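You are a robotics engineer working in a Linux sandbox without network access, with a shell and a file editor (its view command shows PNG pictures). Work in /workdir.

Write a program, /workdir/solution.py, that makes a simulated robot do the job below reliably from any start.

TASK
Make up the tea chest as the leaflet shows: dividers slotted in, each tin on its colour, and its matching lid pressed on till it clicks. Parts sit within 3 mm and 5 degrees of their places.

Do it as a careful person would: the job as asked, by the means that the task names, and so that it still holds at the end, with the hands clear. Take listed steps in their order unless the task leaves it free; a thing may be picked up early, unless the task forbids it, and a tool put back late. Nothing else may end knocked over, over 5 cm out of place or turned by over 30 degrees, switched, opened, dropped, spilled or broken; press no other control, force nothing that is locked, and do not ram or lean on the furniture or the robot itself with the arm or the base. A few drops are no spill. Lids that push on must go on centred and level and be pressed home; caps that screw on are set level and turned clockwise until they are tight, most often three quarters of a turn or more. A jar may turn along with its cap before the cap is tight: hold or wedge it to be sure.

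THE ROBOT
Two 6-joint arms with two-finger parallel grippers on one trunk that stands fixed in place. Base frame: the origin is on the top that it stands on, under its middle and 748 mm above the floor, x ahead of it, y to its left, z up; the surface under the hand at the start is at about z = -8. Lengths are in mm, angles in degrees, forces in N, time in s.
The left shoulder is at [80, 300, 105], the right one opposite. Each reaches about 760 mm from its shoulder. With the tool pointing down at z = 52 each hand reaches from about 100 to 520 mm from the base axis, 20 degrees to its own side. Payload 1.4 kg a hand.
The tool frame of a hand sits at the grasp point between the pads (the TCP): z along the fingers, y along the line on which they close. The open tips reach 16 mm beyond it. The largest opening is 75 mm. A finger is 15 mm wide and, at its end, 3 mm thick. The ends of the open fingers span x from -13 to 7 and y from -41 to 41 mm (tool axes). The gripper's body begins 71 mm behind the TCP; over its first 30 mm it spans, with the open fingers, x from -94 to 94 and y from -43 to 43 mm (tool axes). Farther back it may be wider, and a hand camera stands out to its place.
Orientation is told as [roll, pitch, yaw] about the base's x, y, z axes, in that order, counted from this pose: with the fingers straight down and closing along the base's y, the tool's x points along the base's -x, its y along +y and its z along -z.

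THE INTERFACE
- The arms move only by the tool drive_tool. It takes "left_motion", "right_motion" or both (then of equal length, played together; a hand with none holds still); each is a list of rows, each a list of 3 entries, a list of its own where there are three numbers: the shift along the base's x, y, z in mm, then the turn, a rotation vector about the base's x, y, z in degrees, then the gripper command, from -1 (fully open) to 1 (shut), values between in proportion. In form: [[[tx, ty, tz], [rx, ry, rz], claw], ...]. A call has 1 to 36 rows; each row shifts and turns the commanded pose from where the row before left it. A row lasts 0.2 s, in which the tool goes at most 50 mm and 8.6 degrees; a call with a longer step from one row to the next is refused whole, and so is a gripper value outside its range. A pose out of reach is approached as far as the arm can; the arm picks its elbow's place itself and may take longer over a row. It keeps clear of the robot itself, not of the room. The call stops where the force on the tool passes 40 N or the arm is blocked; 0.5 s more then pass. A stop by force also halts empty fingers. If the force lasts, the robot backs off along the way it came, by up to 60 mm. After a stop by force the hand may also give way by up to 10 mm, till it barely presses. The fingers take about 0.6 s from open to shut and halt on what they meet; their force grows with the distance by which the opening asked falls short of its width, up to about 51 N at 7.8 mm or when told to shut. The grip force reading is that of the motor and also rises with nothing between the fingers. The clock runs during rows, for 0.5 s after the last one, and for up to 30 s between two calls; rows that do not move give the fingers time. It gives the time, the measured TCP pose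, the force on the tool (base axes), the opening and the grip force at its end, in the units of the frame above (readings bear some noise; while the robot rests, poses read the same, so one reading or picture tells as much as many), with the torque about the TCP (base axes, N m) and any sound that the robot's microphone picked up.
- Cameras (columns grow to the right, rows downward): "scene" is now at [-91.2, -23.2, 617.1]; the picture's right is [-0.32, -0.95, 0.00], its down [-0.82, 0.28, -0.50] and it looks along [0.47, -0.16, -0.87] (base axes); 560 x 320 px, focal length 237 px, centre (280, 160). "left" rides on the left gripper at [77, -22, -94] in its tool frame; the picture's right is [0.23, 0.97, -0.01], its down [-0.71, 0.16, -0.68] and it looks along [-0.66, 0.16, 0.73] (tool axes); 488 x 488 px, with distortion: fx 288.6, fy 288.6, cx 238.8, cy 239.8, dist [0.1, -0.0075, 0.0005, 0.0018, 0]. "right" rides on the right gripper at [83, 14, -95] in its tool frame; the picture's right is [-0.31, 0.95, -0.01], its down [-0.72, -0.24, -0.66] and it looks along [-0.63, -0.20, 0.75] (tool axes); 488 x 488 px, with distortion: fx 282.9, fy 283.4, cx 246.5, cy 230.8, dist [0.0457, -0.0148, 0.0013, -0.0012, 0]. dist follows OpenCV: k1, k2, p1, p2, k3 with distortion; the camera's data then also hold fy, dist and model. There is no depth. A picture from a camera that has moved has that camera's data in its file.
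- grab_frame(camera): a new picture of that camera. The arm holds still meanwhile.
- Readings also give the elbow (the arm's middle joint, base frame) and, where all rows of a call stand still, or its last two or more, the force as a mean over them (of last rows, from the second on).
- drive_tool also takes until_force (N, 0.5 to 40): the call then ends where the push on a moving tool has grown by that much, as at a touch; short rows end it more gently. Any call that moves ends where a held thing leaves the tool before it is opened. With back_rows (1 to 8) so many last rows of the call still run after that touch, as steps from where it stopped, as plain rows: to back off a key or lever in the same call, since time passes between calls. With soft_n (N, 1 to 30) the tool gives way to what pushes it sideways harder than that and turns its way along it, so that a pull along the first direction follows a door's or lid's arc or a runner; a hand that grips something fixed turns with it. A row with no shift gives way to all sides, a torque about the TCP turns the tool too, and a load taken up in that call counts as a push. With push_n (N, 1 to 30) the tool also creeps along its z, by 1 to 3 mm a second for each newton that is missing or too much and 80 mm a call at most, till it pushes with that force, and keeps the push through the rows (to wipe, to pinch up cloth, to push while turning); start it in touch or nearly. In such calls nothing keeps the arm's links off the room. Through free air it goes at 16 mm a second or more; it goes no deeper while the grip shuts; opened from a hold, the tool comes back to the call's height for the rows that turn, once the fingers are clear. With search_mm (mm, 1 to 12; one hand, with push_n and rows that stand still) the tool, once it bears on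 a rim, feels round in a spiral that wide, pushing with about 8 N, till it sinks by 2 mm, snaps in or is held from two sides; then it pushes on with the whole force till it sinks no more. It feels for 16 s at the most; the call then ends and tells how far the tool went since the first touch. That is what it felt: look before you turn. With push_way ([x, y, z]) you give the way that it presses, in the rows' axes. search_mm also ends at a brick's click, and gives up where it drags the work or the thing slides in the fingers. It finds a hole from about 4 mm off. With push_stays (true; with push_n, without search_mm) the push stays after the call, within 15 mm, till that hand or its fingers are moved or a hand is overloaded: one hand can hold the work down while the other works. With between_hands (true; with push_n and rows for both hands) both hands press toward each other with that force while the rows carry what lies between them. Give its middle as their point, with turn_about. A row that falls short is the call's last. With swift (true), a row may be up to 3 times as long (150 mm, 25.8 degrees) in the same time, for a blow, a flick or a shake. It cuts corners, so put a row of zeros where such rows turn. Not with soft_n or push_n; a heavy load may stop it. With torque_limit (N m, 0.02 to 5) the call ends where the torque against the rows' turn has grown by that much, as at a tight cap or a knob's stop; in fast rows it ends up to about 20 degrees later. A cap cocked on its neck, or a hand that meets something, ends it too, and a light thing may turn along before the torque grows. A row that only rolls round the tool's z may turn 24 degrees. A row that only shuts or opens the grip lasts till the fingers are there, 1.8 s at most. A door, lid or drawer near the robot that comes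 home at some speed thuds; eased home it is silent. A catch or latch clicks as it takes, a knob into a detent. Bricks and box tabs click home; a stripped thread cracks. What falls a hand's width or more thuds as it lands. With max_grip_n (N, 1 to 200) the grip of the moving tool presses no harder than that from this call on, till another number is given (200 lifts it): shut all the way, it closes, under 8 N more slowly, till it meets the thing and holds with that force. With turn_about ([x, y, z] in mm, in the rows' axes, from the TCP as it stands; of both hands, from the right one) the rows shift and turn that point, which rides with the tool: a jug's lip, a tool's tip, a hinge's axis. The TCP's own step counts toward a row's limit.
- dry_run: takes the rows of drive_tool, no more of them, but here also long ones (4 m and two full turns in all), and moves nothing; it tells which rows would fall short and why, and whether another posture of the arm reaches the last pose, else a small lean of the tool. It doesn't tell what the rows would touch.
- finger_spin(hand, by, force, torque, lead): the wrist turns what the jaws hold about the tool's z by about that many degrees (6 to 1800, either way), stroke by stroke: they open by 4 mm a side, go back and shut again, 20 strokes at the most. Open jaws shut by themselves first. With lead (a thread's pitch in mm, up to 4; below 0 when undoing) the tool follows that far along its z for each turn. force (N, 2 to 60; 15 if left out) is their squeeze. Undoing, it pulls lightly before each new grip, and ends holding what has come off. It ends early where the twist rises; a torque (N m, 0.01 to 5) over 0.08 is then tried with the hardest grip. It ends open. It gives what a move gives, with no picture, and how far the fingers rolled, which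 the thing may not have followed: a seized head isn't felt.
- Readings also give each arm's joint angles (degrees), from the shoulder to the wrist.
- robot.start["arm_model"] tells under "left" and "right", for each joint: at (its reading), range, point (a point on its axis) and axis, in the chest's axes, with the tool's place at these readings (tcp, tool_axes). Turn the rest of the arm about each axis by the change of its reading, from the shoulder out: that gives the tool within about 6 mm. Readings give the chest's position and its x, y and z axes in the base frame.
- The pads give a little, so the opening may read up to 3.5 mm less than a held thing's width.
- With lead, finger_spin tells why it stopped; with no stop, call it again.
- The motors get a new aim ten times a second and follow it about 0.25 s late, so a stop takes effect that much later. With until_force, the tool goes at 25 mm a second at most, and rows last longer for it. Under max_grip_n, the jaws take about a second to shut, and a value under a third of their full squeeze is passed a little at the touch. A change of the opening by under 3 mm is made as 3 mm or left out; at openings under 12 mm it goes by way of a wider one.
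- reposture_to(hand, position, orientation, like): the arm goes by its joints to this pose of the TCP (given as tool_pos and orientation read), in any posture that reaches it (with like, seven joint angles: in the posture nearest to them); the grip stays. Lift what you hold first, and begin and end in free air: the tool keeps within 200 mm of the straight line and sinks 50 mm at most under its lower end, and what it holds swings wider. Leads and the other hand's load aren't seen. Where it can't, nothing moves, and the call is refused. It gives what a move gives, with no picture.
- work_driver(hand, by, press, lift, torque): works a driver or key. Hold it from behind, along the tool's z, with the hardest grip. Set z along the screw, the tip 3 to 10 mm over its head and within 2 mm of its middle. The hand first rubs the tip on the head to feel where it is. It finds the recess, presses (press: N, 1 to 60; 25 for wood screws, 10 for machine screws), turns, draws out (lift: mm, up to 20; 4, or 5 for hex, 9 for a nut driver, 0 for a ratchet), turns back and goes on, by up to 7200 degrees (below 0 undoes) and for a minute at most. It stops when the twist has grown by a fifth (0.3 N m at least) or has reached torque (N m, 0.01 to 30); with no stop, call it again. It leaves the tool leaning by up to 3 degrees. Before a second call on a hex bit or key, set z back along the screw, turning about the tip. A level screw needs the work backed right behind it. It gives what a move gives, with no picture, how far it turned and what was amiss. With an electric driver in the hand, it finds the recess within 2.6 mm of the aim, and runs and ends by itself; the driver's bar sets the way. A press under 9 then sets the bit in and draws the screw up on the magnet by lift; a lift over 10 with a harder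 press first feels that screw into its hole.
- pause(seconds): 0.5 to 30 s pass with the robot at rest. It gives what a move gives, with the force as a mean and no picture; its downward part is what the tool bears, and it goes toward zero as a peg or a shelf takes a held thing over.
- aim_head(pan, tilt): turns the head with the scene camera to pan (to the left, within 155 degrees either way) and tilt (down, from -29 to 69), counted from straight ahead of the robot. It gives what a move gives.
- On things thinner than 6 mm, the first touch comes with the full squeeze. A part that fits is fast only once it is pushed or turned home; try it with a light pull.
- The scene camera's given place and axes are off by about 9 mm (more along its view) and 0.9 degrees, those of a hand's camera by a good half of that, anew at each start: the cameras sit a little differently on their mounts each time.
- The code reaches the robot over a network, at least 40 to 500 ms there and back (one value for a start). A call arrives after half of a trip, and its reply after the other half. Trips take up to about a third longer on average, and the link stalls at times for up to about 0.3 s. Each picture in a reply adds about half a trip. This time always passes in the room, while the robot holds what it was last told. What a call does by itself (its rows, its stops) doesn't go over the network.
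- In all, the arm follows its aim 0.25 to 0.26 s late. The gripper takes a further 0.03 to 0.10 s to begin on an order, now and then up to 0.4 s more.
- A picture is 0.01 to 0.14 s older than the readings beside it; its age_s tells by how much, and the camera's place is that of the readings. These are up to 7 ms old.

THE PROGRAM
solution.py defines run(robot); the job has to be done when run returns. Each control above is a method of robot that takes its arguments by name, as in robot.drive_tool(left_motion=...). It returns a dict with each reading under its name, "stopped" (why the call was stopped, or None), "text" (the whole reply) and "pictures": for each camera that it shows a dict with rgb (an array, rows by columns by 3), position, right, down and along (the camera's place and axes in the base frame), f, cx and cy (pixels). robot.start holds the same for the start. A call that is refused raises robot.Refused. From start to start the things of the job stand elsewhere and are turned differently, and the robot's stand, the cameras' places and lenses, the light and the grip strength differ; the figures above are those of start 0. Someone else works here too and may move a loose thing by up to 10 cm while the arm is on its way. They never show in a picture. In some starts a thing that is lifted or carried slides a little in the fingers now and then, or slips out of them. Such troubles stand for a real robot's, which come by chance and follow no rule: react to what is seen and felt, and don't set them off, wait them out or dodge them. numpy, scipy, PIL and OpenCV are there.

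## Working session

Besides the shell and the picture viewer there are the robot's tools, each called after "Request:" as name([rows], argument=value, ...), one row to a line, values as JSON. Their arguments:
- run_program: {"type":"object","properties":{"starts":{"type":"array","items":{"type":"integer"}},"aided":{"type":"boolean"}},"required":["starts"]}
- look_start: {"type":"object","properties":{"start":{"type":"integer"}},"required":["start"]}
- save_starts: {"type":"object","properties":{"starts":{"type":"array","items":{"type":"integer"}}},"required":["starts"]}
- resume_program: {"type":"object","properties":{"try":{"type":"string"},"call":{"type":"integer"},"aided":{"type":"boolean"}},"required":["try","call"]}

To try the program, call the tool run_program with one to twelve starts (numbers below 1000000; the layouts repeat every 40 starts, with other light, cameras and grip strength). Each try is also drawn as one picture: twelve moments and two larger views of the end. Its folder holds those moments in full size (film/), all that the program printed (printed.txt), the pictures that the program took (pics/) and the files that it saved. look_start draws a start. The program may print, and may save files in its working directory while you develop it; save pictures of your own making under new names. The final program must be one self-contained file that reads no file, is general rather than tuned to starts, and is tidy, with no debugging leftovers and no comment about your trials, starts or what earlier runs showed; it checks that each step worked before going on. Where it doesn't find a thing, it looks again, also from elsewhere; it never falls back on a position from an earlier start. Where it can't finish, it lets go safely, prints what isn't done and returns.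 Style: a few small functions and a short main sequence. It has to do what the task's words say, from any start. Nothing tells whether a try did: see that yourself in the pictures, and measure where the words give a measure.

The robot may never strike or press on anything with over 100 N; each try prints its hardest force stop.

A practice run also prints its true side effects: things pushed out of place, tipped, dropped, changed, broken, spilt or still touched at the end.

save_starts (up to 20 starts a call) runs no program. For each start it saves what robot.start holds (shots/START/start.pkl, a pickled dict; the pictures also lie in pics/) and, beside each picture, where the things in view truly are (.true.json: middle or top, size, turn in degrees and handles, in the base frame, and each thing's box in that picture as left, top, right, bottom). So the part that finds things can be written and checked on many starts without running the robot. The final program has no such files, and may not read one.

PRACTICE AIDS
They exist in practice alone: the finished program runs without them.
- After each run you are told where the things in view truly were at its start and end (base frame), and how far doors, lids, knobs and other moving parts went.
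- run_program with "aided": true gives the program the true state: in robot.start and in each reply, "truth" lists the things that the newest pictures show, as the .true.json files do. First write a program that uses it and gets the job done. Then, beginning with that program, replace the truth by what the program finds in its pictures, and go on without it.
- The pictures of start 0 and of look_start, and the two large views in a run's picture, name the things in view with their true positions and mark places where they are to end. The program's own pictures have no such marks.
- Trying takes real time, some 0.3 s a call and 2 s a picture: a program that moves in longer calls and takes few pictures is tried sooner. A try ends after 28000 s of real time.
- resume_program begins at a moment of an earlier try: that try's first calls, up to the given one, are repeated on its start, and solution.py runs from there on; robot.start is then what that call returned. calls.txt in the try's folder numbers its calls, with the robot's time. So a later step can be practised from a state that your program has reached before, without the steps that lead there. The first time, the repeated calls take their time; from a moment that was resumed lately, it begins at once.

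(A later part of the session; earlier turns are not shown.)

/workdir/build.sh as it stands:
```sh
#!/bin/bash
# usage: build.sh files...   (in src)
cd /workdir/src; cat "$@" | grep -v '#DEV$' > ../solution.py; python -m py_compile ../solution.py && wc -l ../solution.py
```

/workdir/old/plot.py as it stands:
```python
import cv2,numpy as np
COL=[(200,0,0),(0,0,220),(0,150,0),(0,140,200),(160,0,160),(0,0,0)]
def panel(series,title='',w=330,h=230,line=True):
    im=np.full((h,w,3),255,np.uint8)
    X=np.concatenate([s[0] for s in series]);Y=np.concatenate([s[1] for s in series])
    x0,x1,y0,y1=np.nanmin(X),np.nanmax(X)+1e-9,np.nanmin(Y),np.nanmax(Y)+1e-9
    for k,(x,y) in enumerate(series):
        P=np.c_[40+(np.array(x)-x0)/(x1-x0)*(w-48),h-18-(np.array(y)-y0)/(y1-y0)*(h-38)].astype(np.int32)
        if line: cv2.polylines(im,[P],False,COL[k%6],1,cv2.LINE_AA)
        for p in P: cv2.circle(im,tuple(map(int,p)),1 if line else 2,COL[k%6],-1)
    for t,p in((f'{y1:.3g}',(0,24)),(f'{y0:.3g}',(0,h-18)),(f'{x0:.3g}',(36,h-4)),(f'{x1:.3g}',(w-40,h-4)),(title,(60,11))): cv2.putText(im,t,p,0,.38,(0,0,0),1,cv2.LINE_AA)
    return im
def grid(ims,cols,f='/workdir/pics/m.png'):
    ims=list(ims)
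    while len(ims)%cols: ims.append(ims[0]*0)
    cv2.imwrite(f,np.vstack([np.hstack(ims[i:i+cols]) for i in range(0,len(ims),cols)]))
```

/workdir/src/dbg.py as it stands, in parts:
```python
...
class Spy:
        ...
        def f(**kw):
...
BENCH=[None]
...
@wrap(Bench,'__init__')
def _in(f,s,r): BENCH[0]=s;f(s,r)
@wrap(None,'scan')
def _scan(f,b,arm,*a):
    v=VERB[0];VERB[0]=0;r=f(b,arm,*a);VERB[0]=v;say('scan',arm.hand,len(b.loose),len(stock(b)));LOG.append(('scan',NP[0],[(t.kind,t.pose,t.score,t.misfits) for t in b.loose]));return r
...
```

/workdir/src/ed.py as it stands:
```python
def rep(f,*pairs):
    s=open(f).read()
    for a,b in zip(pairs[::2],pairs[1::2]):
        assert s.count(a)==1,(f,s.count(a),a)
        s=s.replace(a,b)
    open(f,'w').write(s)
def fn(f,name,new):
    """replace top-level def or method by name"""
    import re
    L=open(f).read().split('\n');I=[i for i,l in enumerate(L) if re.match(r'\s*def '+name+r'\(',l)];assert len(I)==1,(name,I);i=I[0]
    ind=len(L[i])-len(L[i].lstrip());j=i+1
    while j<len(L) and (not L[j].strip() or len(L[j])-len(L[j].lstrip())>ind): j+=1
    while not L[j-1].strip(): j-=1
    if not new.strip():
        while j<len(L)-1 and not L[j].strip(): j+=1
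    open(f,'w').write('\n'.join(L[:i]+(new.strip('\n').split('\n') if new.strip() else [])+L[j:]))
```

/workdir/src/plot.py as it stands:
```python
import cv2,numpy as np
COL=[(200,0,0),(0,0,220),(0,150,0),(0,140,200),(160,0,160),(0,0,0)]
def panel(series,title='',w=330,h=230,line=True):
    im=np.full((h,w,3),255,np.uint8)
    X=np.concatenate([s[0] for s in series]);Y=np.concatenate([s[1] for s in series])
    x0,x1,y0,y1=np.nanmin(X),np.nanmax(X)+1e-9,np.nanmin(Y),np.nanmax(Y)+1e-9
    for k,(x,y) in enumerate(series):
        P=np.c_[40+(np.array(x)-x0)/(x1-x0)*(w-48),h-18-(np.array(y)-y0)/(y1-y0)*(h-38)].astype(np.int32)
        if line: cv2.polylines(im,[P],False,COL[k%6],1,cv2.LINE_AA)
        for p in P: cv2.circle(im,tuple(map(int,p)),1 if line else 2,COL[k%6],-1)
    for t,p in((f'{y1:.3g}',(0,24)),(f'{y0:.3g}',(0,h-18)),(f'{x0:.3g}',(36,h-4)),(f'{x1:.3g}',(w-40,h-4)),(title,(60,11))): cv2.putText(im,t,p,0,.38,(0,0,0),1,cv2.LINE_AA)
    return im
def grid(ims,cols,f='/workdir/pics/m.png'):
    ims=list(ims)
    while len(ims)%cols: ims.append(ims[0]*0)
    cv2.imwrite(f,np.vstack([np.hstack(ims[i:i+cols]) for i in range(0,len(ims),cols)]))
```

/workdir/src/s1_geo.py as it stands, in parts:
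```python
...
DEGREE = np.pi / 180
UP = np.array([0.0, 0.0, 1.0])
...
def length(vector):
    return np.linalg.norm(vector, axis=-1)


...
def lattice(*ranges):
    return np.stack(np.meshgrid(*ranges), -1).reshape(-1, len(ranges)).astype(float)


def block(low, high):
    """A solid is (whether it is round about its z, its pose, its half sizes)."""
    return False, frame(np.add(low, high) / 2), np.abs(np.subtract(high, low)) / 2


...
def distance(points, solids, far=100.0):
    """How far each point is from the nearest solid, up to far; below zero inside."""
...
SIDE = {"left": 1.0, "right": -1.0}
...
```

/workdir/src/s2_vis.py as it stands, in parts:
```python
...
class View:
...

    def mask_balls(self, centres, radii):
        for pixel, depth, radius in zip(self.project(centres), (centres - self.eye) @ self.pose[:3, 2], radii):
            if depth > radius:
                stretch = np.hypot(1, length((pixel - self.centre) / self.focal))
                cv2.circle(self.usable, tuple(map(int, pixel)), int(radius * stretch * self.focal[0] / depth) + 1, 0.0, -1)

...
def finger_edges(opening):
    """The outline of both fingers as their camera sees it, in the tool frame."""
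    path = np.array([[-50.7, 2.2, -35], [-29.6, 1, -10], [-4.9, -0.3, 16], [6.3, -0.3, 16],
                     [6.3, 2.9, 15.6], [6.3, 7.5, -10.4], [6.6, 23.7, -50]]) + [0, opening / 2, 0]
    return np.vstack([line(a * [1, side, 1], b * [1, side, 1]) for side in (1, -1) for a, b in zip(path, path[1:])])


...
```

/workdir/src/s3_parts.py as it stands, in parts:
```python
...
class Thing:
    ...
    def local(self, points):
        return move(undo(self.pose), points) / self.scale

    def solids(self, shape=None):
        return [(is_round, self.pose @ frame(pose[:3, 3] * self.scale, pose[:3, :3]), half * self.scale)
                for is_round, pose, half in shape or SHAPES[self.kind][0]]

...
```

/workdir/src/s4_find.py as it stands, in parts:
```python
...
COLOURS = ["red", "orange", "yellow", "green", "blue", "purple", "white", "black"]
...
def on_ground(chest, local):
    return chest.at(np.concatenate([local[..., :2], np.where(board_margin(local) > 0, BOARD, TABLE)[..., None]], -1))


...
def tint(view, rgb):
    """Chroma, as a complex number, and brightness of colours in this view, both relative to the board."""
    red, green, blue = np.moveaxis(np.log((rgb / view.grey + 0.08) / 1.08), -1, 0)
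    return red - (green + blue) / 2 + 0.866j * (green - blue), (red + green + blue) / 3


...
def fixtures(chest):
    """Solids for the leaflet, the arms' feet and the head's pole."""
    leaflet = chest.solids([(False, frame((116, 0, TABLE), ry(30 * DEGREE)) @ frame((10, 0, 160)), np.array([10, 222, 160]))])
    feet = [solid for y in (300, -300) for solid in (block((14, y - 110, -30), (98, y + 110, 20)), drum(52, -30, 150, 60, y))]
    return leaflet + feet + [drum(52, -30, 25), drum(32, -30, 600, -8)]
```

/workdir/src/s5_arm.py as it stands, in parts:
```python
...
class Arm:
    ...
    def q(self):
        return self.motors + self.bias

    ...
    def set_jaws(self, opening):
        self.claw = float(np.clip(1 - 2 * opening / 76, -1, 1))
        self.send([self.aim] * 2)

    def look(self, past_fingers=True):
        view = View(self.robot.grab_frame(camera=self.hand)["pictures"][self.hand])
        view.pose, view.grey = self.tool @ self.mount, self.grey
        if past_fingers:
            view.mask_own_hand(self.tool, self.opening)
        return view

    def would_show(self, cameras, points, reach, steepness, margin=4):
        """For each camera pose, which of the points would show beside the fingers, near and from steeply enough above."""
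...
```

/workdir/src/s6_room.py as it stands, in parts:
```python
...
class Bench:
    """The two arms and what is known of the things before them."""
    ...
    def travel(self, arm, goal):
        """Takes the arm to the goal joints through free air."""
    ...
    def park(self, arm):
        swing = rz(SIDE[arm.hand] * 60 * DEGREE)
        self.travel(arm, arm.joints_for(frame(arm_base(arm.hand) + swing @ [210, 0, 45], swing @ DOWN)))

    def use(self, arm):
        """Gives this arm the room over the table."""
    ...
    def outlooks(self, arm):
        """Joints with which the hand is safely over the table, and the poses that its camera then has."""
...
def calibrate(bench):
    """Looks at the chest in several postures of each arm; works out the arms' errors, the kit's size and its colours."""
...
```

View /workdir/pics/m.png

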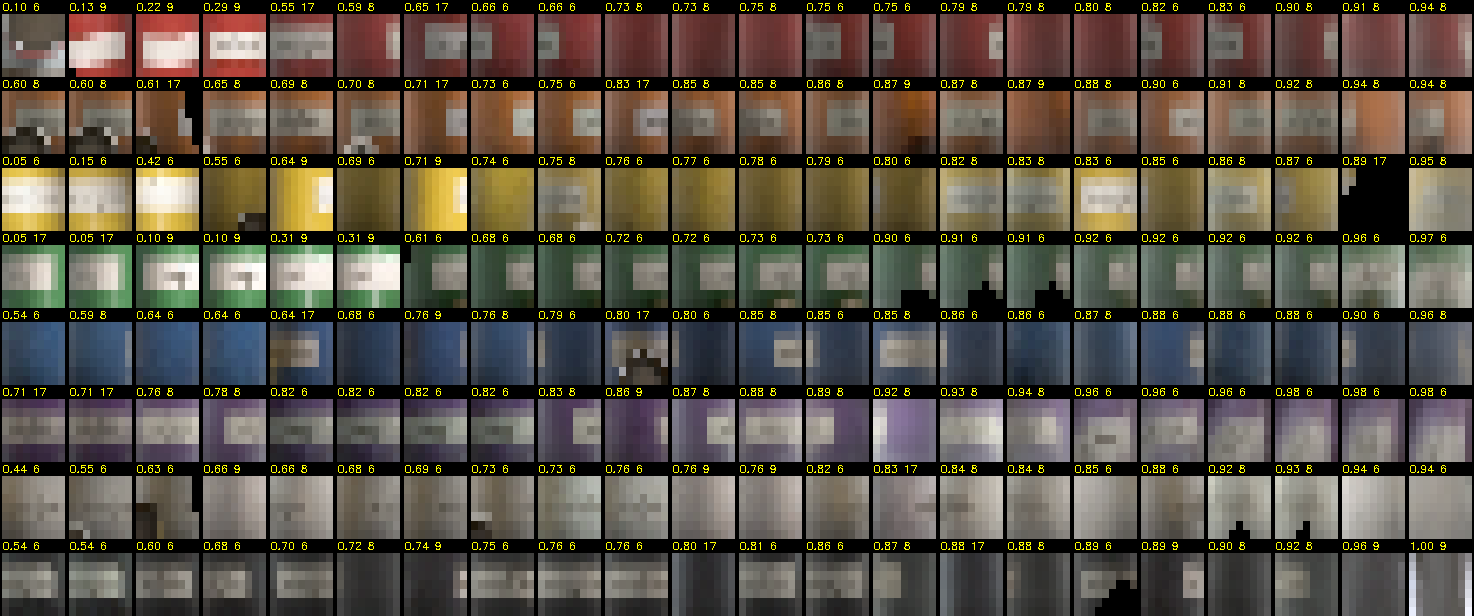

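```bash
cd /workdir/src; cat > t3.py <<'E'
from dev import *
from s8_job import *
D=pickle.load(open('/tmp/C.pkl','rb'))
class V: pass
for kind,rg in (('tin',(0,.45)),('tin',(.45,.8)),('tin',(.8,.9)),('tin',(.9,.95)),('tin',(.95,1)),('lid',(0,1))):
  print(kind,rg)
  for c in COLOURS:
    F=[]
    for d in D:
        if d[3]!=kind or d[4]!=c or not rg[0]<d[5]<=rg[1]: continue
        v=V();v.grey=d[9];i=np.r_[9:18,45:63] if kind=='tin' else np.arange(16);i=i[d[8][i]]
        if len(i)<8: continue
        ch,b=tint(v,d[7][i]);ch=np.median(ch.real)+1j*np.median(ch.imag);F.append((abs(ch),np.angle(ch)/DEGREE,np.median(b)))
    if F: print('  ',c,len(F),*np.percentile(F,[3,50,97],axis=0).T.round(2).tolist())
E
python t3.py
```

```text
tin (0, 0.45)
   red 4 [0.28, 1.03, 1.12] [4.73, 5.29, 33.0] [-0.67, -0.61, -0.57]
   yellow 4 [0.91, 0.94, 0.95] [49.08, 50.0, 50.18] [-0.22, -0.07, 0.01]
   green 3 [0.41, 0.42, 0.44] [124.65, 124.84, 126.45] [-0.42, -0.38, -0.33]
   white 1 [0.11, 0.11, 0.11] [37.32, 37.32, 37.32] [-0.25, -0.25, -0.25]
tin (0.45, 0.8)
   red 15 [0.52, 0.65, 0.73] [0.89, 2.98, 4.23] [-1.01, -0.88, -0.79]
   orange 8 [0.5, 0.69, 0.8] [25.87, 29.59, 31.14] [-0.87, -0.68, -0.57]
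   yellow 22 [0.58, 0.83, 1.15] [46.99, 48.83, 51.71] [-0.91, -0.62, -0.13]
   green 4 [0.27, 0.28, 0.3] [116.92, 120.28, 123.91] [-1.02, -0.95, -0.81]
   blue 11 [0.04, 0.48, 0.6] [-152.08, -147.29, -52.2] [-1.09, -0.81, -0.71]
   purple 3 [0.22, 0.22, 0.25] [-76.36, -74.32, -68.4] [-0.87, -0.6, -0.5]
   white 19 [0.06, 0.09, 0.17] [16.99, 38.43, 75.38] [-0.62, -0.25, -0.11]
   black 19 [0.01, 0.03, 0.05] [-111.04, 39.74, 100.45] [-1.21, -1.12, -0.96]
tin (0.8, 0.9)
   red 5 [0.45, 0.57, 0.75] [2.58, 4.05, 5.54] [-0.93, -0.85, -0.68]
   orange 8 [0.4, 0.57, 0.77] [24.25, 25.99, 28.08] [-0.86, -0.65, -0.49]
   yellow 11 [0.41, 0.58, 0.8] [45.75, 47.92, 49.78] [-0.67, -0.37, -0.17]
   blue 13 [0.25, 0.32, 0.43] [-150.52, -144.84, -142.16] [-1.13, -0.92, -0.64]
   purple 9 [0.15, 0.21, 0.26] [-88.03, -84.62, -72.89] [-0.85, -0.79, -0.44]
   white 11 [0.06, 0.09, 0.13] [3.76, 37.78, 64.8] [-0.37, -0.16, 0.14]
   black 14 [0.01, 0.03, 0.04] [-132.99, 46.69, 81.09] [-1.21, -0.99, -0.87]
tin (0.9, 0.95)
   red 3 [0.33, 0.4, 0.46] [3.26, 3.98, 4.11] [-0.7, -0.6, -0.46]
   orange 4 [0.35, 0.44, 0.57] [23.27, 25.03, 28.25] [-0.51, -0.43, -0.36]
   yellow 2 [0.29, 0.41, 0.52] [45.77, 45.98, 46.19] [-0.14, -0.13, -0.12]
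   green 4 [0.17, 0.19, 0.21] [117.96, 124.74, 128.77] [-0.75, -0.66, -0.6]
   blue 1 [0.41, 0.41, 0.41] [-140.57, -140.57, -140.57] [-0.64, -0.64, -0.64]
   purple 3 [0.07, 0.09, 0.21] [-88.22, -74.57, -70.81] [-0.35, -0.26, -0.21]
   white 8 [0.06, 0.08, 0.11] [37.37, 48.86, 59.95] [-0.25, -0.03, 0.12]
   black 4 [0.02, 0.03, 0.04] [50.63, 54.6, 89.27] [-1.1, -0.98, -0.83]
tin (0.95, 1)
   green 2 [0.15, 0.15, 0.15] [94.36, 98.76, 103.17] [-0.36, -0.35, -0.33]
   blue 1 [0.16, 0.16, 0.16] [-141.19, -141.19, -141.19] [-0.65, -0.65, -0.65]
   purple 6 [0.12, 0.19, 0.19] [-80.6, -74.23, -70.57] [-0.5, -0.41, -0.36]
   black 3 [0.02, 0.03, 0.03] [-4.87, 26.58, 53.58] [-0.74, -0.57, -0.53]
lid (0, 1)
   red 40 [0.49, 0.75, 1.11] [-9.1, 1.81, 3.45] [-0.82, -0.19, 0.03]
   orange 30 [0.39, 0.79, 1.26] [26.31, 31.08, 36.71] [-0.29, 0.01, 0.31]
   yellow 41 [0.55, 0.89, 1.13] [48.34, 50.45, 56.44] [-0.11, 0.14, 0.3]
   green 12 [0.35, 0.59, 0.7] [116.21, 117.71, 119.5] [-0.68, -0.4, -0.08]
   blue 36 [0.26, 0.57, 0.85] [-156.12, -149.28, -136.4] [-0.61, -0.11, 0.14]
   white 3 [0.04, 0.04, 0.13] [159.91, 159.96, 168.65] [0.53, 0.53, 0.67]
   black 43 [0.01, 0.04, 0.07] [-134.85, 15.88, 52.85] [-1.29, -0.59, -0.18]
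```

```bash
cd /workdir/src; python - <<'E'
from ed import *
rep('s2_vis.py','[6.6, 23.7, -50]]) + [0, opening / 2, 0]','[6.6, 23.7, -50]]) + [0, opening / 2, -2.3]')
fn('s2_vis.py','mask_balls','')
rep('dbg.py',"def _in(f,s,r): BENCH[0]=s;f(s,r)","def _in(f,s,r):\n    BENCH[0]=s;f(s,r)\n    if 'truth' in r.start: r.aim_head(pan=150,tilt=-20)")
E
sed -n 30,42p s2_vis.py; cat > x3.py <<'E'
def run(robot):
    b = Bench(robot)
    calibrate(b)
    ground = on_ground(b.chest, lattice(np.arange(-300, 200, 30), np.arange(-510, 511, 30))) + 15 * UP
    ground = ground[distance(ground, fixtures(b.chest) + b.chest.solids([block((-62, -119, -9), (300, 119, 50))])) > 10]
    interest=1 / (1 + length((b.chest.local(ground) - [-50,0,0])[:, :2] / [190,420]) ** 6)
    for arm in b.arms[::-1]:
        b.use(arm);arm.set_jaws(12.0);q,c=b.outlooks(arm);shown=arm.would_show(c, ground, 420, 0.6, 25)
        for k in range(10):
            i=(shown@(interest*(1+.5*np.sign(b.chest.local(ground)[:,1])*SIDE[arm.hand]))).argmax();b.travel(arm,q[i]);arm.look();interest[shown[i]]*=.3
    b.park(b.busy)
E
../build.sh s[1-9]_*.py x3.py dbg.py
```

```text
    def shows(self, points):
        return sample(self.usable, self.project(points)) > 0.99

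    def hull(self, points):
        """A mask of the pixels that the convex hull of the points covers."""
        corners = cv2.convexHull(np.int32(self.project(points).clip(-9999, 9999).round()))
        return cv2.fillConvexPoly(np.zeros(self.usable.shape, np.uint8), corners, 1)

    def mask_solids(self, solids):
        pixels = lattice(np.arange(0, self.usable.shape[1], 4), np.arange(0, self.usable.shape[0], 4)) + 1.5
        far = move(self.pose, 900 * np.c_[(pixels - self.centre) / self.focal, np.ones(len(pixels))])
        covered = np.uint8(hidden(self.eye, far, solids)).reshape(-1, (self.usable.shape[1] + 3) // 4)
1536 ../solution.py
```

Request:
run_program(starts=[40,45,53,55,58,62,65,70,74,67], aided=true)

```text
start 40: the program ran to its end; ended at 282 s after 91 calls; force stops 0; side effects: none; picture: runs/016_start40/film.png
truly, at the start (base frame, mm): long divider middle [318.0, -227.0, 21.0], turned -78.0 degrees; short divider middle [242.0, -102.0, 21.0], turned 102.0 degrees; short divider middle [272.0, -237.0, 21.0], turned 102.0 degrees; short divider middle [315.0, -358.0, 21.0], turned 98.0 degrees; black tea tin middle [215.0, -146.0, 31.0], turned 32.0 degrees; yellow tea tin middle [331.0, 185.0, 20.0], turned -87.0 degrees; blue tea tin middle [386.0, 37.0, 31.0], turned 64.0 degrees; red tea tin middle [265.0, 162.0, 20.0], turned 69.0 degrees; orange tea tin middle [429.0, 152.0, 31.0], turned -81.0 degrees; green tea tin middle [147.0, 148.0, 20.0], turned 34.0 degrees; white tea tin middle [171.0, 45.0, 31.0], turned 106.0 degrees; purple tea tin middle [295.0, -48.0, 31.0], turned 41.0 degrees; black tin lid middle [510.0, -653.0, -2.0], turned 66.0 degrees; yellow tin lid middle [283.0, -501.0, 8.0],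 turned -65.0 degrees; blue tin lid middle [422.0, -682.0, -2.0], turned -124.0 degrees; red tin lid middle [466.0, -401.0, 8.0], turned -88.0 degrees
truly, at the end (base frame, mm): long divider middle [318.0, -227.0, 21.0], turned -78.0 degrees; short divider middle [242.0, -102.0, 21.0], turned 102.0 degrees; short divider middle [315.0, -358.0, 21.0], turned 98.0 degrees; yellow tea tin middle [331.0, 185.0, 20.0], turned -87.0 degrees; blue tea tin middle [386.0, 37.0, 31.0], turned 64.0 degrees; red tea tin middle [265.0, 162.0, 20.0], turned 69.0 degrees; orange tea tin middle [429.0, 152.0, 31.0], turned -81.0 degrees; green tea tin middle [147.0, 148.0, 20.0], turned 34.0 degrees; white tea tin middle [171.0, 45.0, 31.0], turned 106.0 degrees; black tin lid middle [510.0, -653.0, -2.0], turned 66.0 degrees; yellow tin lid middle [283.0, -501.0, 8.0], turned -65.0 degrees; blue tin lid middle [422.0, -682.0, -2.0], turned -124.0 degrees; orange tin lid middle [406.0, -412.0, 8.0], turned 140.0 degrees; green tin lid middle [357.0, -575.0, 8.0], turned -83.0 degrees; white tin lid middle [587.0, -606.0, -2.0], turned -16.0 degrees; tea chest work board middle [380.0, -213.0, 3.0], turned -78.0 degrees
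calls 91 pics 34 real 225 cpu 7 clock 281.6

start 45: the program ran to its end; ended at 289 s after 93 calls; force stops 0; side effects: none; picture: runs/016_start45/film.png
truly, at the start (base frame, mm): long divider middle [286.0, -52.0, 24.0], turned 86.0 degrees; short divider middle [224.0, 91.0, 24.0], turned 78.0 degrees; short divider middle [242.0, -37.0, 24.0], turned -125.0 degrees; short divider middle [201.0, -196.0, 24.0], turned -79.0 degrees; black tea tin middle [223.0, 182.0, 34.0], turned 59.0 degrees; yellow tea tin middle [323.0, 169.0, 34.0], turned 70.0 degrees; blue tea tin middle [426.0, 101.0, 34.0], turned 54.0 degrees; red tea tin middle [456.0, 238.0, 34.0], turned 176.0 degrees; orange tea tin middle [429.0, 314.0, 34.0], turned 3.0 degrees; green tea tin middle [167.0, 339.0, 14.0], turned -89.0 degrees; white tea tin middle [445.0, 169.0, 34.0], turned 98.0 degrees; purple tea tin middle [351.0, 323.0, 34.0], turned -171.0 degrees; black tin lid middle [442.0, -426.0, 10.0], turned -27.0 degrees; yellow tin lid middle [200.0, -29.0, 10.0], turned -16.0 degrees; blue tin lid middle [493.0, -342.0, 10.0], turned -136.0 degrees; red tin lid middle [352.0, -411.0, 10.0], turned 179.0 degrees
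truly, at the end (base frame, mm): long divider middle [286.0, -52.0, 24.0], turned 86.0 degrees; short divider middle [224.0, 91.0, 24.0], turned 78.0 degrees; short divider middle [242.0, -37.0, 24.0], turned -125.0 degrees; short divider middle [201.0, -196.0, 24.0], turned -79.0 degrees; blue tea tin middle [426.0, 101.0, 34.0], turned 54.0 degrees; red tea tin middle [456.0, 238.0, 34.0], turned 176.0 degrees; orange tea tin middle [429.0, 314.0, 34.0], turned 3.0 degrees; white tea tin middle [445.0, 169.0, 34.0], turned 98.0 degrees; yellow tin lid middle [200.0, -29.0, 10.0], turned -16.0 degrees; red tin lid middle [352.0, -411.0, 10.0], turned 179.0 degrees; white tin lid middle [242.0, -454.0, 6.0], turned 99.0 degrees; purple tin lid middle [175.0, -361.0, 10.0], turned 127.0 degrees
calls 93 pics 34 real 229 cpu 9 clock 288.6

start 53: the program ran to its end; ended at 271 s after 94 calls; force stops 0; side effects: none; picture: runs/016_start53/film.png
truly, at the start (base frame, mm): long divider middle [289.0, -22.0, 29.0], turned 91.0 degrees; short divider middle [238.0, 116.0, 29.0], turned 91.0 degrees; short divider middle [241.0, -23.0, 29.0], turned 91.0 degrees; short divider middle [257.0, -163.0, 29.0], turned 93.0 degrees; black tea tin middle [393.0, 161.0, 39.0], turned -7.0 degrees; yellow tea tin middle [401.0, 278.0, 39.0], turned 15.0 degrees; blue tea tin middle [455.0, 150.0, 39.0], turned -79.0 degrees; red tea tin middle [253.0, 382.0, 28.0], turned -39.0 degrees; orange tea tin middle [460.0, 220.0, 39.0], turned 70.0 degrees; green tea tin middle [168.0, 226.0, 28.0], turned 155.0 degrees; white tea tin middle [196.0, 59.0, 39.0], turned -11.0 degrees; purple tea tin middle [396.0, 380.0, 28.0], turned -173.0 degrees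; black tin lid middle [207.0, -473.0, 6.0], turned -171.0 degrees; yellow tin lid middle [442.0, -195.0, 16.0], turned 6.0 degrees; blue tin lid middle [463.0, -476.0, 6.0], turned 10.0 degrees; red tin lid middle [526.0, -265.0, 13.0], turned -91.0 degrees
truly, at the end (base frame, mm): red tea tin middle [253.0, 382.0, 28.0], turned -39.0 degrees; green tea tin middle [168.0, 226.0, 28.0], turned 155.0 degrees; white tea tin middle [196.0, 59.0, 39.0], turned -11.0 degrees; purple tea tin middle [396.0, 380.0, 28.0], turned -173.0 degrees; black tin lid middle [207.0, -473.0, 6.0], turned -171.0 degrees
calls 94 pics 34 real 209 cpu 7 clock 270.7

start 55: the program ran to its end; ended at 271 s after 91 calls; force stops 0; side effects: none; picture: runs/016_start55/film.png
truly, at the start (base frame, mm): long divider middle [304.0, -26.0, 22.0], turned 85.0 degrees; short divider middle [269.0, 114.0, 22.0], turned 85.0 degrees; short divider middle [257.0, -22.0, 22.0], turned 85.0 degrees; short divider middle [245.0, -159.0, 22.0], turned 85.0 degrees; black tea tin middle [180.0, 88.0, 13.0], turned 86.0 degrees; yellow tea tin middle [174.0, 190.0, 13.0], turned -88.0 degrees; blue tea tin middle [345.0, 209.0, 32.0], turned -74.0 degrees; red tea tin middle [268.0, 312.0, 32.0], turned 20.0 degrees; orange tea tin middle [427.0, 160.0, 32.0], turned 25.0 degrees; green tea tin middle [461.0, 232.0, 32.0], turned -6.0 degrees; white tea tin middle [453.0, 311.0, 32.0], turned 78.0 degrees; purple tea tin middle [364.0, 383.0, 13.0], turned 177.0 degrees; yellow tin lid middle [196.0, -236.0, 9.0], turned -125.0 degrees; red tin lid middle [188.0, -347.0, 9.0], turned -94.0 degrees; orange tin lid middle [472.0, -274.0, 9.0], turned -165.0 degrees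; green tin lid middle [201.0, -64.0, 7.0], turned 155.0 degrees
truly, at the end (base frame, mm): long divider middle [304.0, -26.0, 22.0], turned 85.0 degrees; short divider middle [269.0, 114.0, 22.0], turned 85.0 degrees; short divider middle [257.0, -22.0, 22.0], turned 85.0 degrees; short divider middle [245.0, -159.0, 22.0], turned 85.0 degrees; black tea tin middle [180.0, 88.0, 13.0], turned 86.0 degrees; yellow tea tin middle [174.0, 190.0, 13.0], turned -88.0 degrees; blue tea tin middle [345.0, 209.0, 32.0], turned -74.0 degrees; red tea tin middle [268.0, 312.0, 32.0], turned 20.0 degrees; orange tea tin middle [427.0, 160.0, 32.0], turned 25.0 degrees; green tea tin middle [461.0, 232.0, 32.0], turned -6.0 degrees; white tea tin middle [453.0, 311.0, 32.0], turned 78.0 degrees; purple tea tin middle [364.0, 383.0, 13.0], turned 177.0 degrees; black tin lid middle [268.0, -476.0, -1.0], turned 103.0 degrees; yellow tin lid middle [196.0, -236.0, 9.0], turned -125.0 degrees; blue tin lid middle [185.0, -405.0, 4.0], turned -141.0 degrees; red tin lid middle [188.0, -347.0, 9.0], turned -94.0 degrees
calls 91 pics 34 real 205 cpu 9 clock 271.2

start 58: the program ran to its end; ended at 269 s after 91 calls; force stops 0; side effects: none; picture: runs/016_start58/film.png
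truly, at the start (base frame, mm): long divider middle [304.0, 90.0, 21.0], turned 93.0 degrees; short divider middle [249.0, 227.0, 21.0], turned 93.0 degrees; short divider middle [256.0, 88.0, 21.0], turned -87.0 degrees; short divider middle [263.0, -52.0, 21.0], turned 93.0 degrees; black tea tin middle [362.0, 355.0, 31.0], turned 148.0 degrees; yellow tea tin middle [360.0, 267.0, 31.0], turned -103.0 degrees; blue tea tin middle [448.0, 273.0, 31.0], turned -163.0 degrees; red tea tin middle [324.0, 518.0, 12.0], turned -178.0 degrees; orange tea tin middle [211.0, 400.0, 31.0], turned 164.0 degrees; green tea tin middle [143.0, 330.0, 12.0], turned 97.0 degrees; white tea tin middle [449.0, 379.0, 31.0], turned 52.0 degrees; purple tea tin middle [463.0, 501.0, 24.0], turned 82.0 degrees; black tin lid middle [470.0, -210.0, 8.0], turned -142.0 degrees; yellow tin lid middle [367.0, -139.0, 8.0], turned 116.0 degrees; blue tin lid middle [293.0, -351.0, -3.0], turned 85.0 degrees; red tin lid middle [510.0, -163.0, 8.0], turned -111.0 degrees
truly, at the end (base frame, mm): yellow tea tin middle [360.0, 267.0, 31.0], turned -103.0 degrees; red tea tin middle [324.0, 518.0, 12.0], turned -178.0 degrees; orange tea tin middle [211.0, 400.0, 31.0], turned 164.0 degrees; green tea tin middle [143.0, 330.0, 12.0], turned 97.0 degrees; white tea tin middle [449.0, 379.0, 31.0], turned 52.0 degrees; purple tea tin middle [463.0, 501.0, 24.0], turned 82.0 degrees; blue tin lid middle [293.0, -351.0, -3.0], turned 85.0 degrees
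calls 91 pics 34 real 209 cpu 7 clock 269.0

start 62: the program ran to its end; ended at 307 s after 97 calls; force stops 0; side effects: none; picture: runs/016_start62/film.png
truly, at the start (base frame, mm): long divider middle [298.0, -141.0, 21.0], turned 104.0 degrees; short divider middle [220.0, -21.0, 21.0], turned 104.0 degrees; short divider middle [253.0, -152.0, 21.0], turned 104.0 degrees; short divider middle [286.0, -284.0, 21.0], turned 104.0 degrees; black tea tin middle [186.0, -53.0, 30.0], turned 18.0 degrees; yellow tea tin middle [312.0, 283.0, 20.0], turned 115.0 degrees; blue tea tin middle [327.0, 215.0, 30.0], turned -127.0 degrees; red tea tin middle [122.0, 77.0, 24.0], turned 85.0 degrees; orange tea tin middle [398.0, 85.0, 30.0], turned 4.0 degrees; green tea tin middle [187.0, 98.0, 30.0], turned 53.0 degrees; white tea tin middle [234.0, 181.0, 30.0], turned 89.0 degrees; purple tea tin middle [309.0, 61.0, 30.0], turned -111.0 degrees; black tin lid middle [401.0, -403.0, 8.0], turned 45.0 degrees; yellow tin lid middle [530.0, -308.0, 8.0], turned 112.0 degrees; blue tin lid middle [361.0, -602.0, -2.0], turned -9.0 degrees; red tin lid middle [478.0, -332.0, 8.0], turned -53.0 degrees
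truly, at the end (base frame, mm): long divider middle [298.0, -141.0, 21.0], turned 104.0 degrees; short divider middle [220.0, -21.0, 21.0], turned 104.0 degrees; black tea tin middle [186.0, -53.0, 30.0], turned 18.0 degrees; yellow tea tin middle [312.0, 283.0, 20.0], turned 115.0 degrees; blue tea tin middle [327.0, 215.0, 30.0], turned -127.0 degrees; red tea tin middle [122.0, 77.0, 24.0], turned 85.0 degrees; orange tea tin middle [398.0, 85.0, 30.0], turned 4.0 degrees; green tea tin middle [187.0, 98.0, 30.0], turned 53.0 degrees; white tea tin middle [234.0, 181.0, 30.0], turned 89.0 degrees; purple tea tin middle [309.0, 61.0, 30.0], turned -111.0 degrees; blue tin lid middle [361.0, -602.0, -2.0], turned -9.0 degrees; green tin lid middle [269.0, -442.0, 5.0], turned 91.0 degrees; white tin lid middle [482.0, -550.0, -2.0], turned -20.0 degrees; tea chest work board middle [358.0, -126.0, 3.0], turned -76.0 degrees; tea chest middle [408.0, -113.0, 21.0], turned -76.0 degrees
calls 97 pics 34 real 225 cpu 7 clock 306.9

start 65: the program ran to its end; ended at 307 s after 96 calls; force stops 0; side effects: none; picture: runs/016_start65/film.png
truly, at the start (base frame, mm): long divider middle [319.0, 101.0, 22.0], turned 75.0 degrees; short divider middle [308.0, 251.0, 22.0], turned 75.0 degrees; short divider middle [286.0, 115.0, 22.0], turned 74.0 degrees; short divider middle [235.0, -24.0, 22.0], turned 75.0 degrees; black tea tin middle [560.0, 304.0, 32.0], turned 149.0 degrees; yellow tea tin middle [276.0, 293.0, 32.0], turned -98.0 degrees; blue tea tin middle [582.0, 358.0, 32.0], turned 9.0 degrees; red tea tin middle [379.0, 363.0, 32.0], turned 94.0 degrees; orange tea tin middle [460.0, 413.0, 32.0], turned -7.0 degrees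; green tea tin middle [292.0, 352.0, 32.0], turned 166.0 degrees; white tea tin middle [473.0, 223.0, 32.0], turned 19.0 degrees; purple tea tin middle [585.0, 483.0, 13.0], turned -20.0 degrees; black tin lid middle [350.0, -310.0, 7.0], turned 141.0 degrees; yellow tin lid middle [180.0, -153.0, 9.0], turned -14.0 degrees; blue tin lid middle [319.0, -120.0, 9.0], turned -123.0 degrees; red tin lid middle [213.0, -219.0, 9.0], turned -151.0 degrees
truly, at the end (base frame, mm): black tea tin middle [560.0, 304.0, 32.0], turned 149.0 degrees; blue tea tin middle [582.0, 358.0, 32.0], turned 9.0 degrees; red tea tin middle [379.0, 363.0, 32.0], turned 94.0 degrees; orange tea tin middle [460.0, 413.0, 32.0], turned -7.0 degrees; purple tea tin middle [585.0, 483.0, 13.0], turned -20.0 degrees
calls 96 pics 34 real 240 cpu 7 clock 306.6

start 70: the program ran to its end; ended at 290 s after 96 calls; force stops 0; side effects: none; picture: runs/016_start70/film.png
truly, at the start (base frame, mm): long divider middle [319.0, 239.0, 27.0], turned 78.0 degrees; short divider middle [300.0, 389.0, 27.0], turned 78.0 degrees; short divider middle [271.0, 249.0, 27.0], turned 78.0 degrees; short divider middle [242.0, 108.0, 27.0], turned 78.0 degrees; black tea tin middle [435.0, 560.0, 37.0], turned 171.0 degrees; yellow tea tin middle [407.0, 504.0, 37.0], turned -166.0 degrees; blue tea tin middle [529.0, 397.0, 37.0], turned -50.0 degrees; red tea tin middle [344.0, 594.0, 37.0], turned 95.0 degrees; orange tea tin middle [463.0, 392.0, 37.0], turned -24.0 degrees; green tea tin middle [556.0, 638.0, 18.0], turned 164.0 degrees; white tea tin middle [236.0, 473.0, 18.0], turned 83.0 degrees; purple tea tin middle [652.0, 483.0, 18.0], turned -100.0 degrees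; black tin lid middle [204.0, 143.0, 14.0], turned -24.0 degrees; yellow tin lid middle [470.0, 10.0, 14.0], turned 136.0 degrees; blue tin lid middle [157.0, -144.0, 8.0], turned -159.0 degrees; red tin lid middle [443.0, -63.0, 14.0], turned -116.0 degrees
truly, at the end (base frame, mm): long divider middle [319.0, 239.0, 27.0], turned 78.0 degrees; short divider middle [300.0, 389.0, 27.0], turned 78.0 degrees; short divider middle [271.0, 249.0, 27.0], turned 78.0 degrees; black tea tin middle [435.0, 560.0, 37.0], turned 171.0 degrees; yellow tea tin middle [407.0, 504.0, 37.0], turned -166.0 degrees; blue tea tin middle [529.0, 397.0, 37.0], turned -50.0 degrees; red tea tin middle [344.0, 594.0, 37.0], turned 95.0 degrees; orange tea tin middle [463.0, 392.0, 37.0], turned -24.0 degrees; green tea tin middle [556.0, 638.0, 18.0], turned 164.0 degrees; white tea tin middle [236.0, 473.0, 18.0], turned 83.0 degrees; tea chest work board middle [383.0, 225.0, 8.0], turned -102.0 degrees; tea chest middle [437.0, 214.0, 27.0], turned -102.0 degrees
calls 96 pics 34 real 227 cpu 7 clock 289.9

start 74: the program ran to its end; ended at 258 s after 90 calls; force stops 0; side effects: none; picture: runs/016_start74/film.png
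truly, at the start (base frame, mm): long divider middle [283.0, 5.0, 24.0], turned -91.0 degrees; short divider middle [217.0, 127.0, 24.0], turned 87.0 degrees; short divider middle [236.0, 6.0, 24.0], turned 89.0 degrees; short divider middle [234.0, -129.0, 24.0], turned -91.0 degrees; black tea tin middle [402.0, 324.0, 34.0], turned 1.0 degrees; yellow tea tin middle [338.0, 174.0, 34.0], turned 84.0 degrees; blue tea tin middle [241.0, 237.0, 34.0], turned 30.0 degrees; red tea tin middle [326.0, 420.0, 16.0], turned -160.0 degrees; orange tea tin middle [397.0, 242.0, 34.0], turned -111.0 degrees; white tea tin middle [155.0, 150.0, 16.0], turned -86.0 degrees; purple tea tin middle [422.0, 405.0, 24.0], turned 98.0 degrees; black tin lid middle [460.0, -216.0, 12.0], turned 70.0 degrees; yellow tin lid middle [312.0, -175.0, 12.0], turned -38.0 degrees; blue tin lid middle [397.0, -200.0, 12.0], turned 130.0 degrees; red tin lid middle [391.0, -299.0, 12.0], turned 155.0 degrees; orange tin lid middle [276.0, -300.0, 12.0], turned -174.0 degrees
truly, at the end (base frame, mm): long divider middle [283.0, 5.0, 24.0], turned -91.0 degrees; black tea tin middle [402.0, 324.0, 34.0], turned 1.0 degrees; yellow tea tin middle [338.0, 174.0, 34.0], turned 84.0 degrees; blue tea tin middle [241.0, 237.0, 34.0], turned 30.0 degrees; orange tea tin middle [397.0, 242.0, 34.0], turned -111.0 degrees; green tea tin middle [197.0, 406.0, 24.0], turned 156.0 degrees; purple tea tin middle [422.0, 405.0, 24.0], turned 98.0 degrees; white tin lid middle [372.0, -403.0, 2.0], turned -15.0 degrees
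calls 90 pics 34 real 206 cpu 7 clock 258.1

start 67: the program ran to its end; ended at 347 s after 97 calls; force stops 0; side effects: none; picture: runs/016_start67/film.png
truly, at the start (base frame, mm): long divider middle [357.0, -213.0, 25.0], turned 102.0 degrees; short divider middle [256.0, -77.0, 25.0], turned 104.0 degrees; short divider middle [291.0, -215.0, 25.0], turned 104.0 degrees; short divider middle [327.0, -353.0, 25.0], turned 104.0 degrees; black tea tin middle [463.0, 175.0, 35.0], turned -172.0 degrees; yellow tea tin middle [223.0, -102.0, 35.0], turned 139.0 degrees; blue tea tin middle [304.0, 78.0, 35.0], turned -148.0 degrees; red tea tin middle [428.0, 61.0, 35.0], turned -110.0 degrees; orange tea tin middle [243.0, -188.0, 35.0], turned -50.0 degrees; green tea tin middle [163.0, 173.0, 24.0], turned 92.0 degrees; white tea tin middle [184.0, 38.0, 35.0], turned 49.0 degrees; purple tea tin middle [270.0, 170.0, 35.0], turned 174.0 degrees; black tin lid middle [354.0, -618.0, 7.0], turned 79.0 degrees; yellow tin lid middle [402.0, -417.0, 12.0], turned -91.0 degrees; blue tin lid middle [561.0, -621.0, 1.0], turned -128.0 degrees; red tin lid middle [569.0, -334.0, 12.0], turned -77.0 degrees
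truly, at the end (base frame, mm): long divider middle [357.0, -213.0, 25.0], turned 102.0 degrees; short divider middle [256.0, -77.0, 25.0], turned 104.0 degrees; black tea tin middle [463.0, 175.0, 35.0], turned -172.0 degrees; yellow tea tin middle [223.0, -102.0, 35.0], turned 139.0 degrees; blue tea tin middle [304.0, 78.0, 35.0], turned -148.0 degrees; red tea tin middle [428.0, 61.0, 35.0], turned -110.0 degrees; green tea tin middle [163.0, 173.0, 24.0], turned 92.0 degrees; white tea tin middle [184.0, 38.0, 35.0], turned 49.0 degrees; purple tea tin middle [270.0, 170.0, 35.0], turned 174.0 degrees; black tin lid middle [354.0, -618.0, 7.0], turned 79.0 degrees; purple tin lid middle [328.0, -504.0, 12.0], turned -44.0 degrees; tea chest work board middle [402.0, -187.0, 7.0], turned -76.0 degrees; tea chest middle [454.0, -173.0, 25.0], turned -76.0 degrees
calls 97 pics 34 real 258 cpu 7 clock 346.9
```

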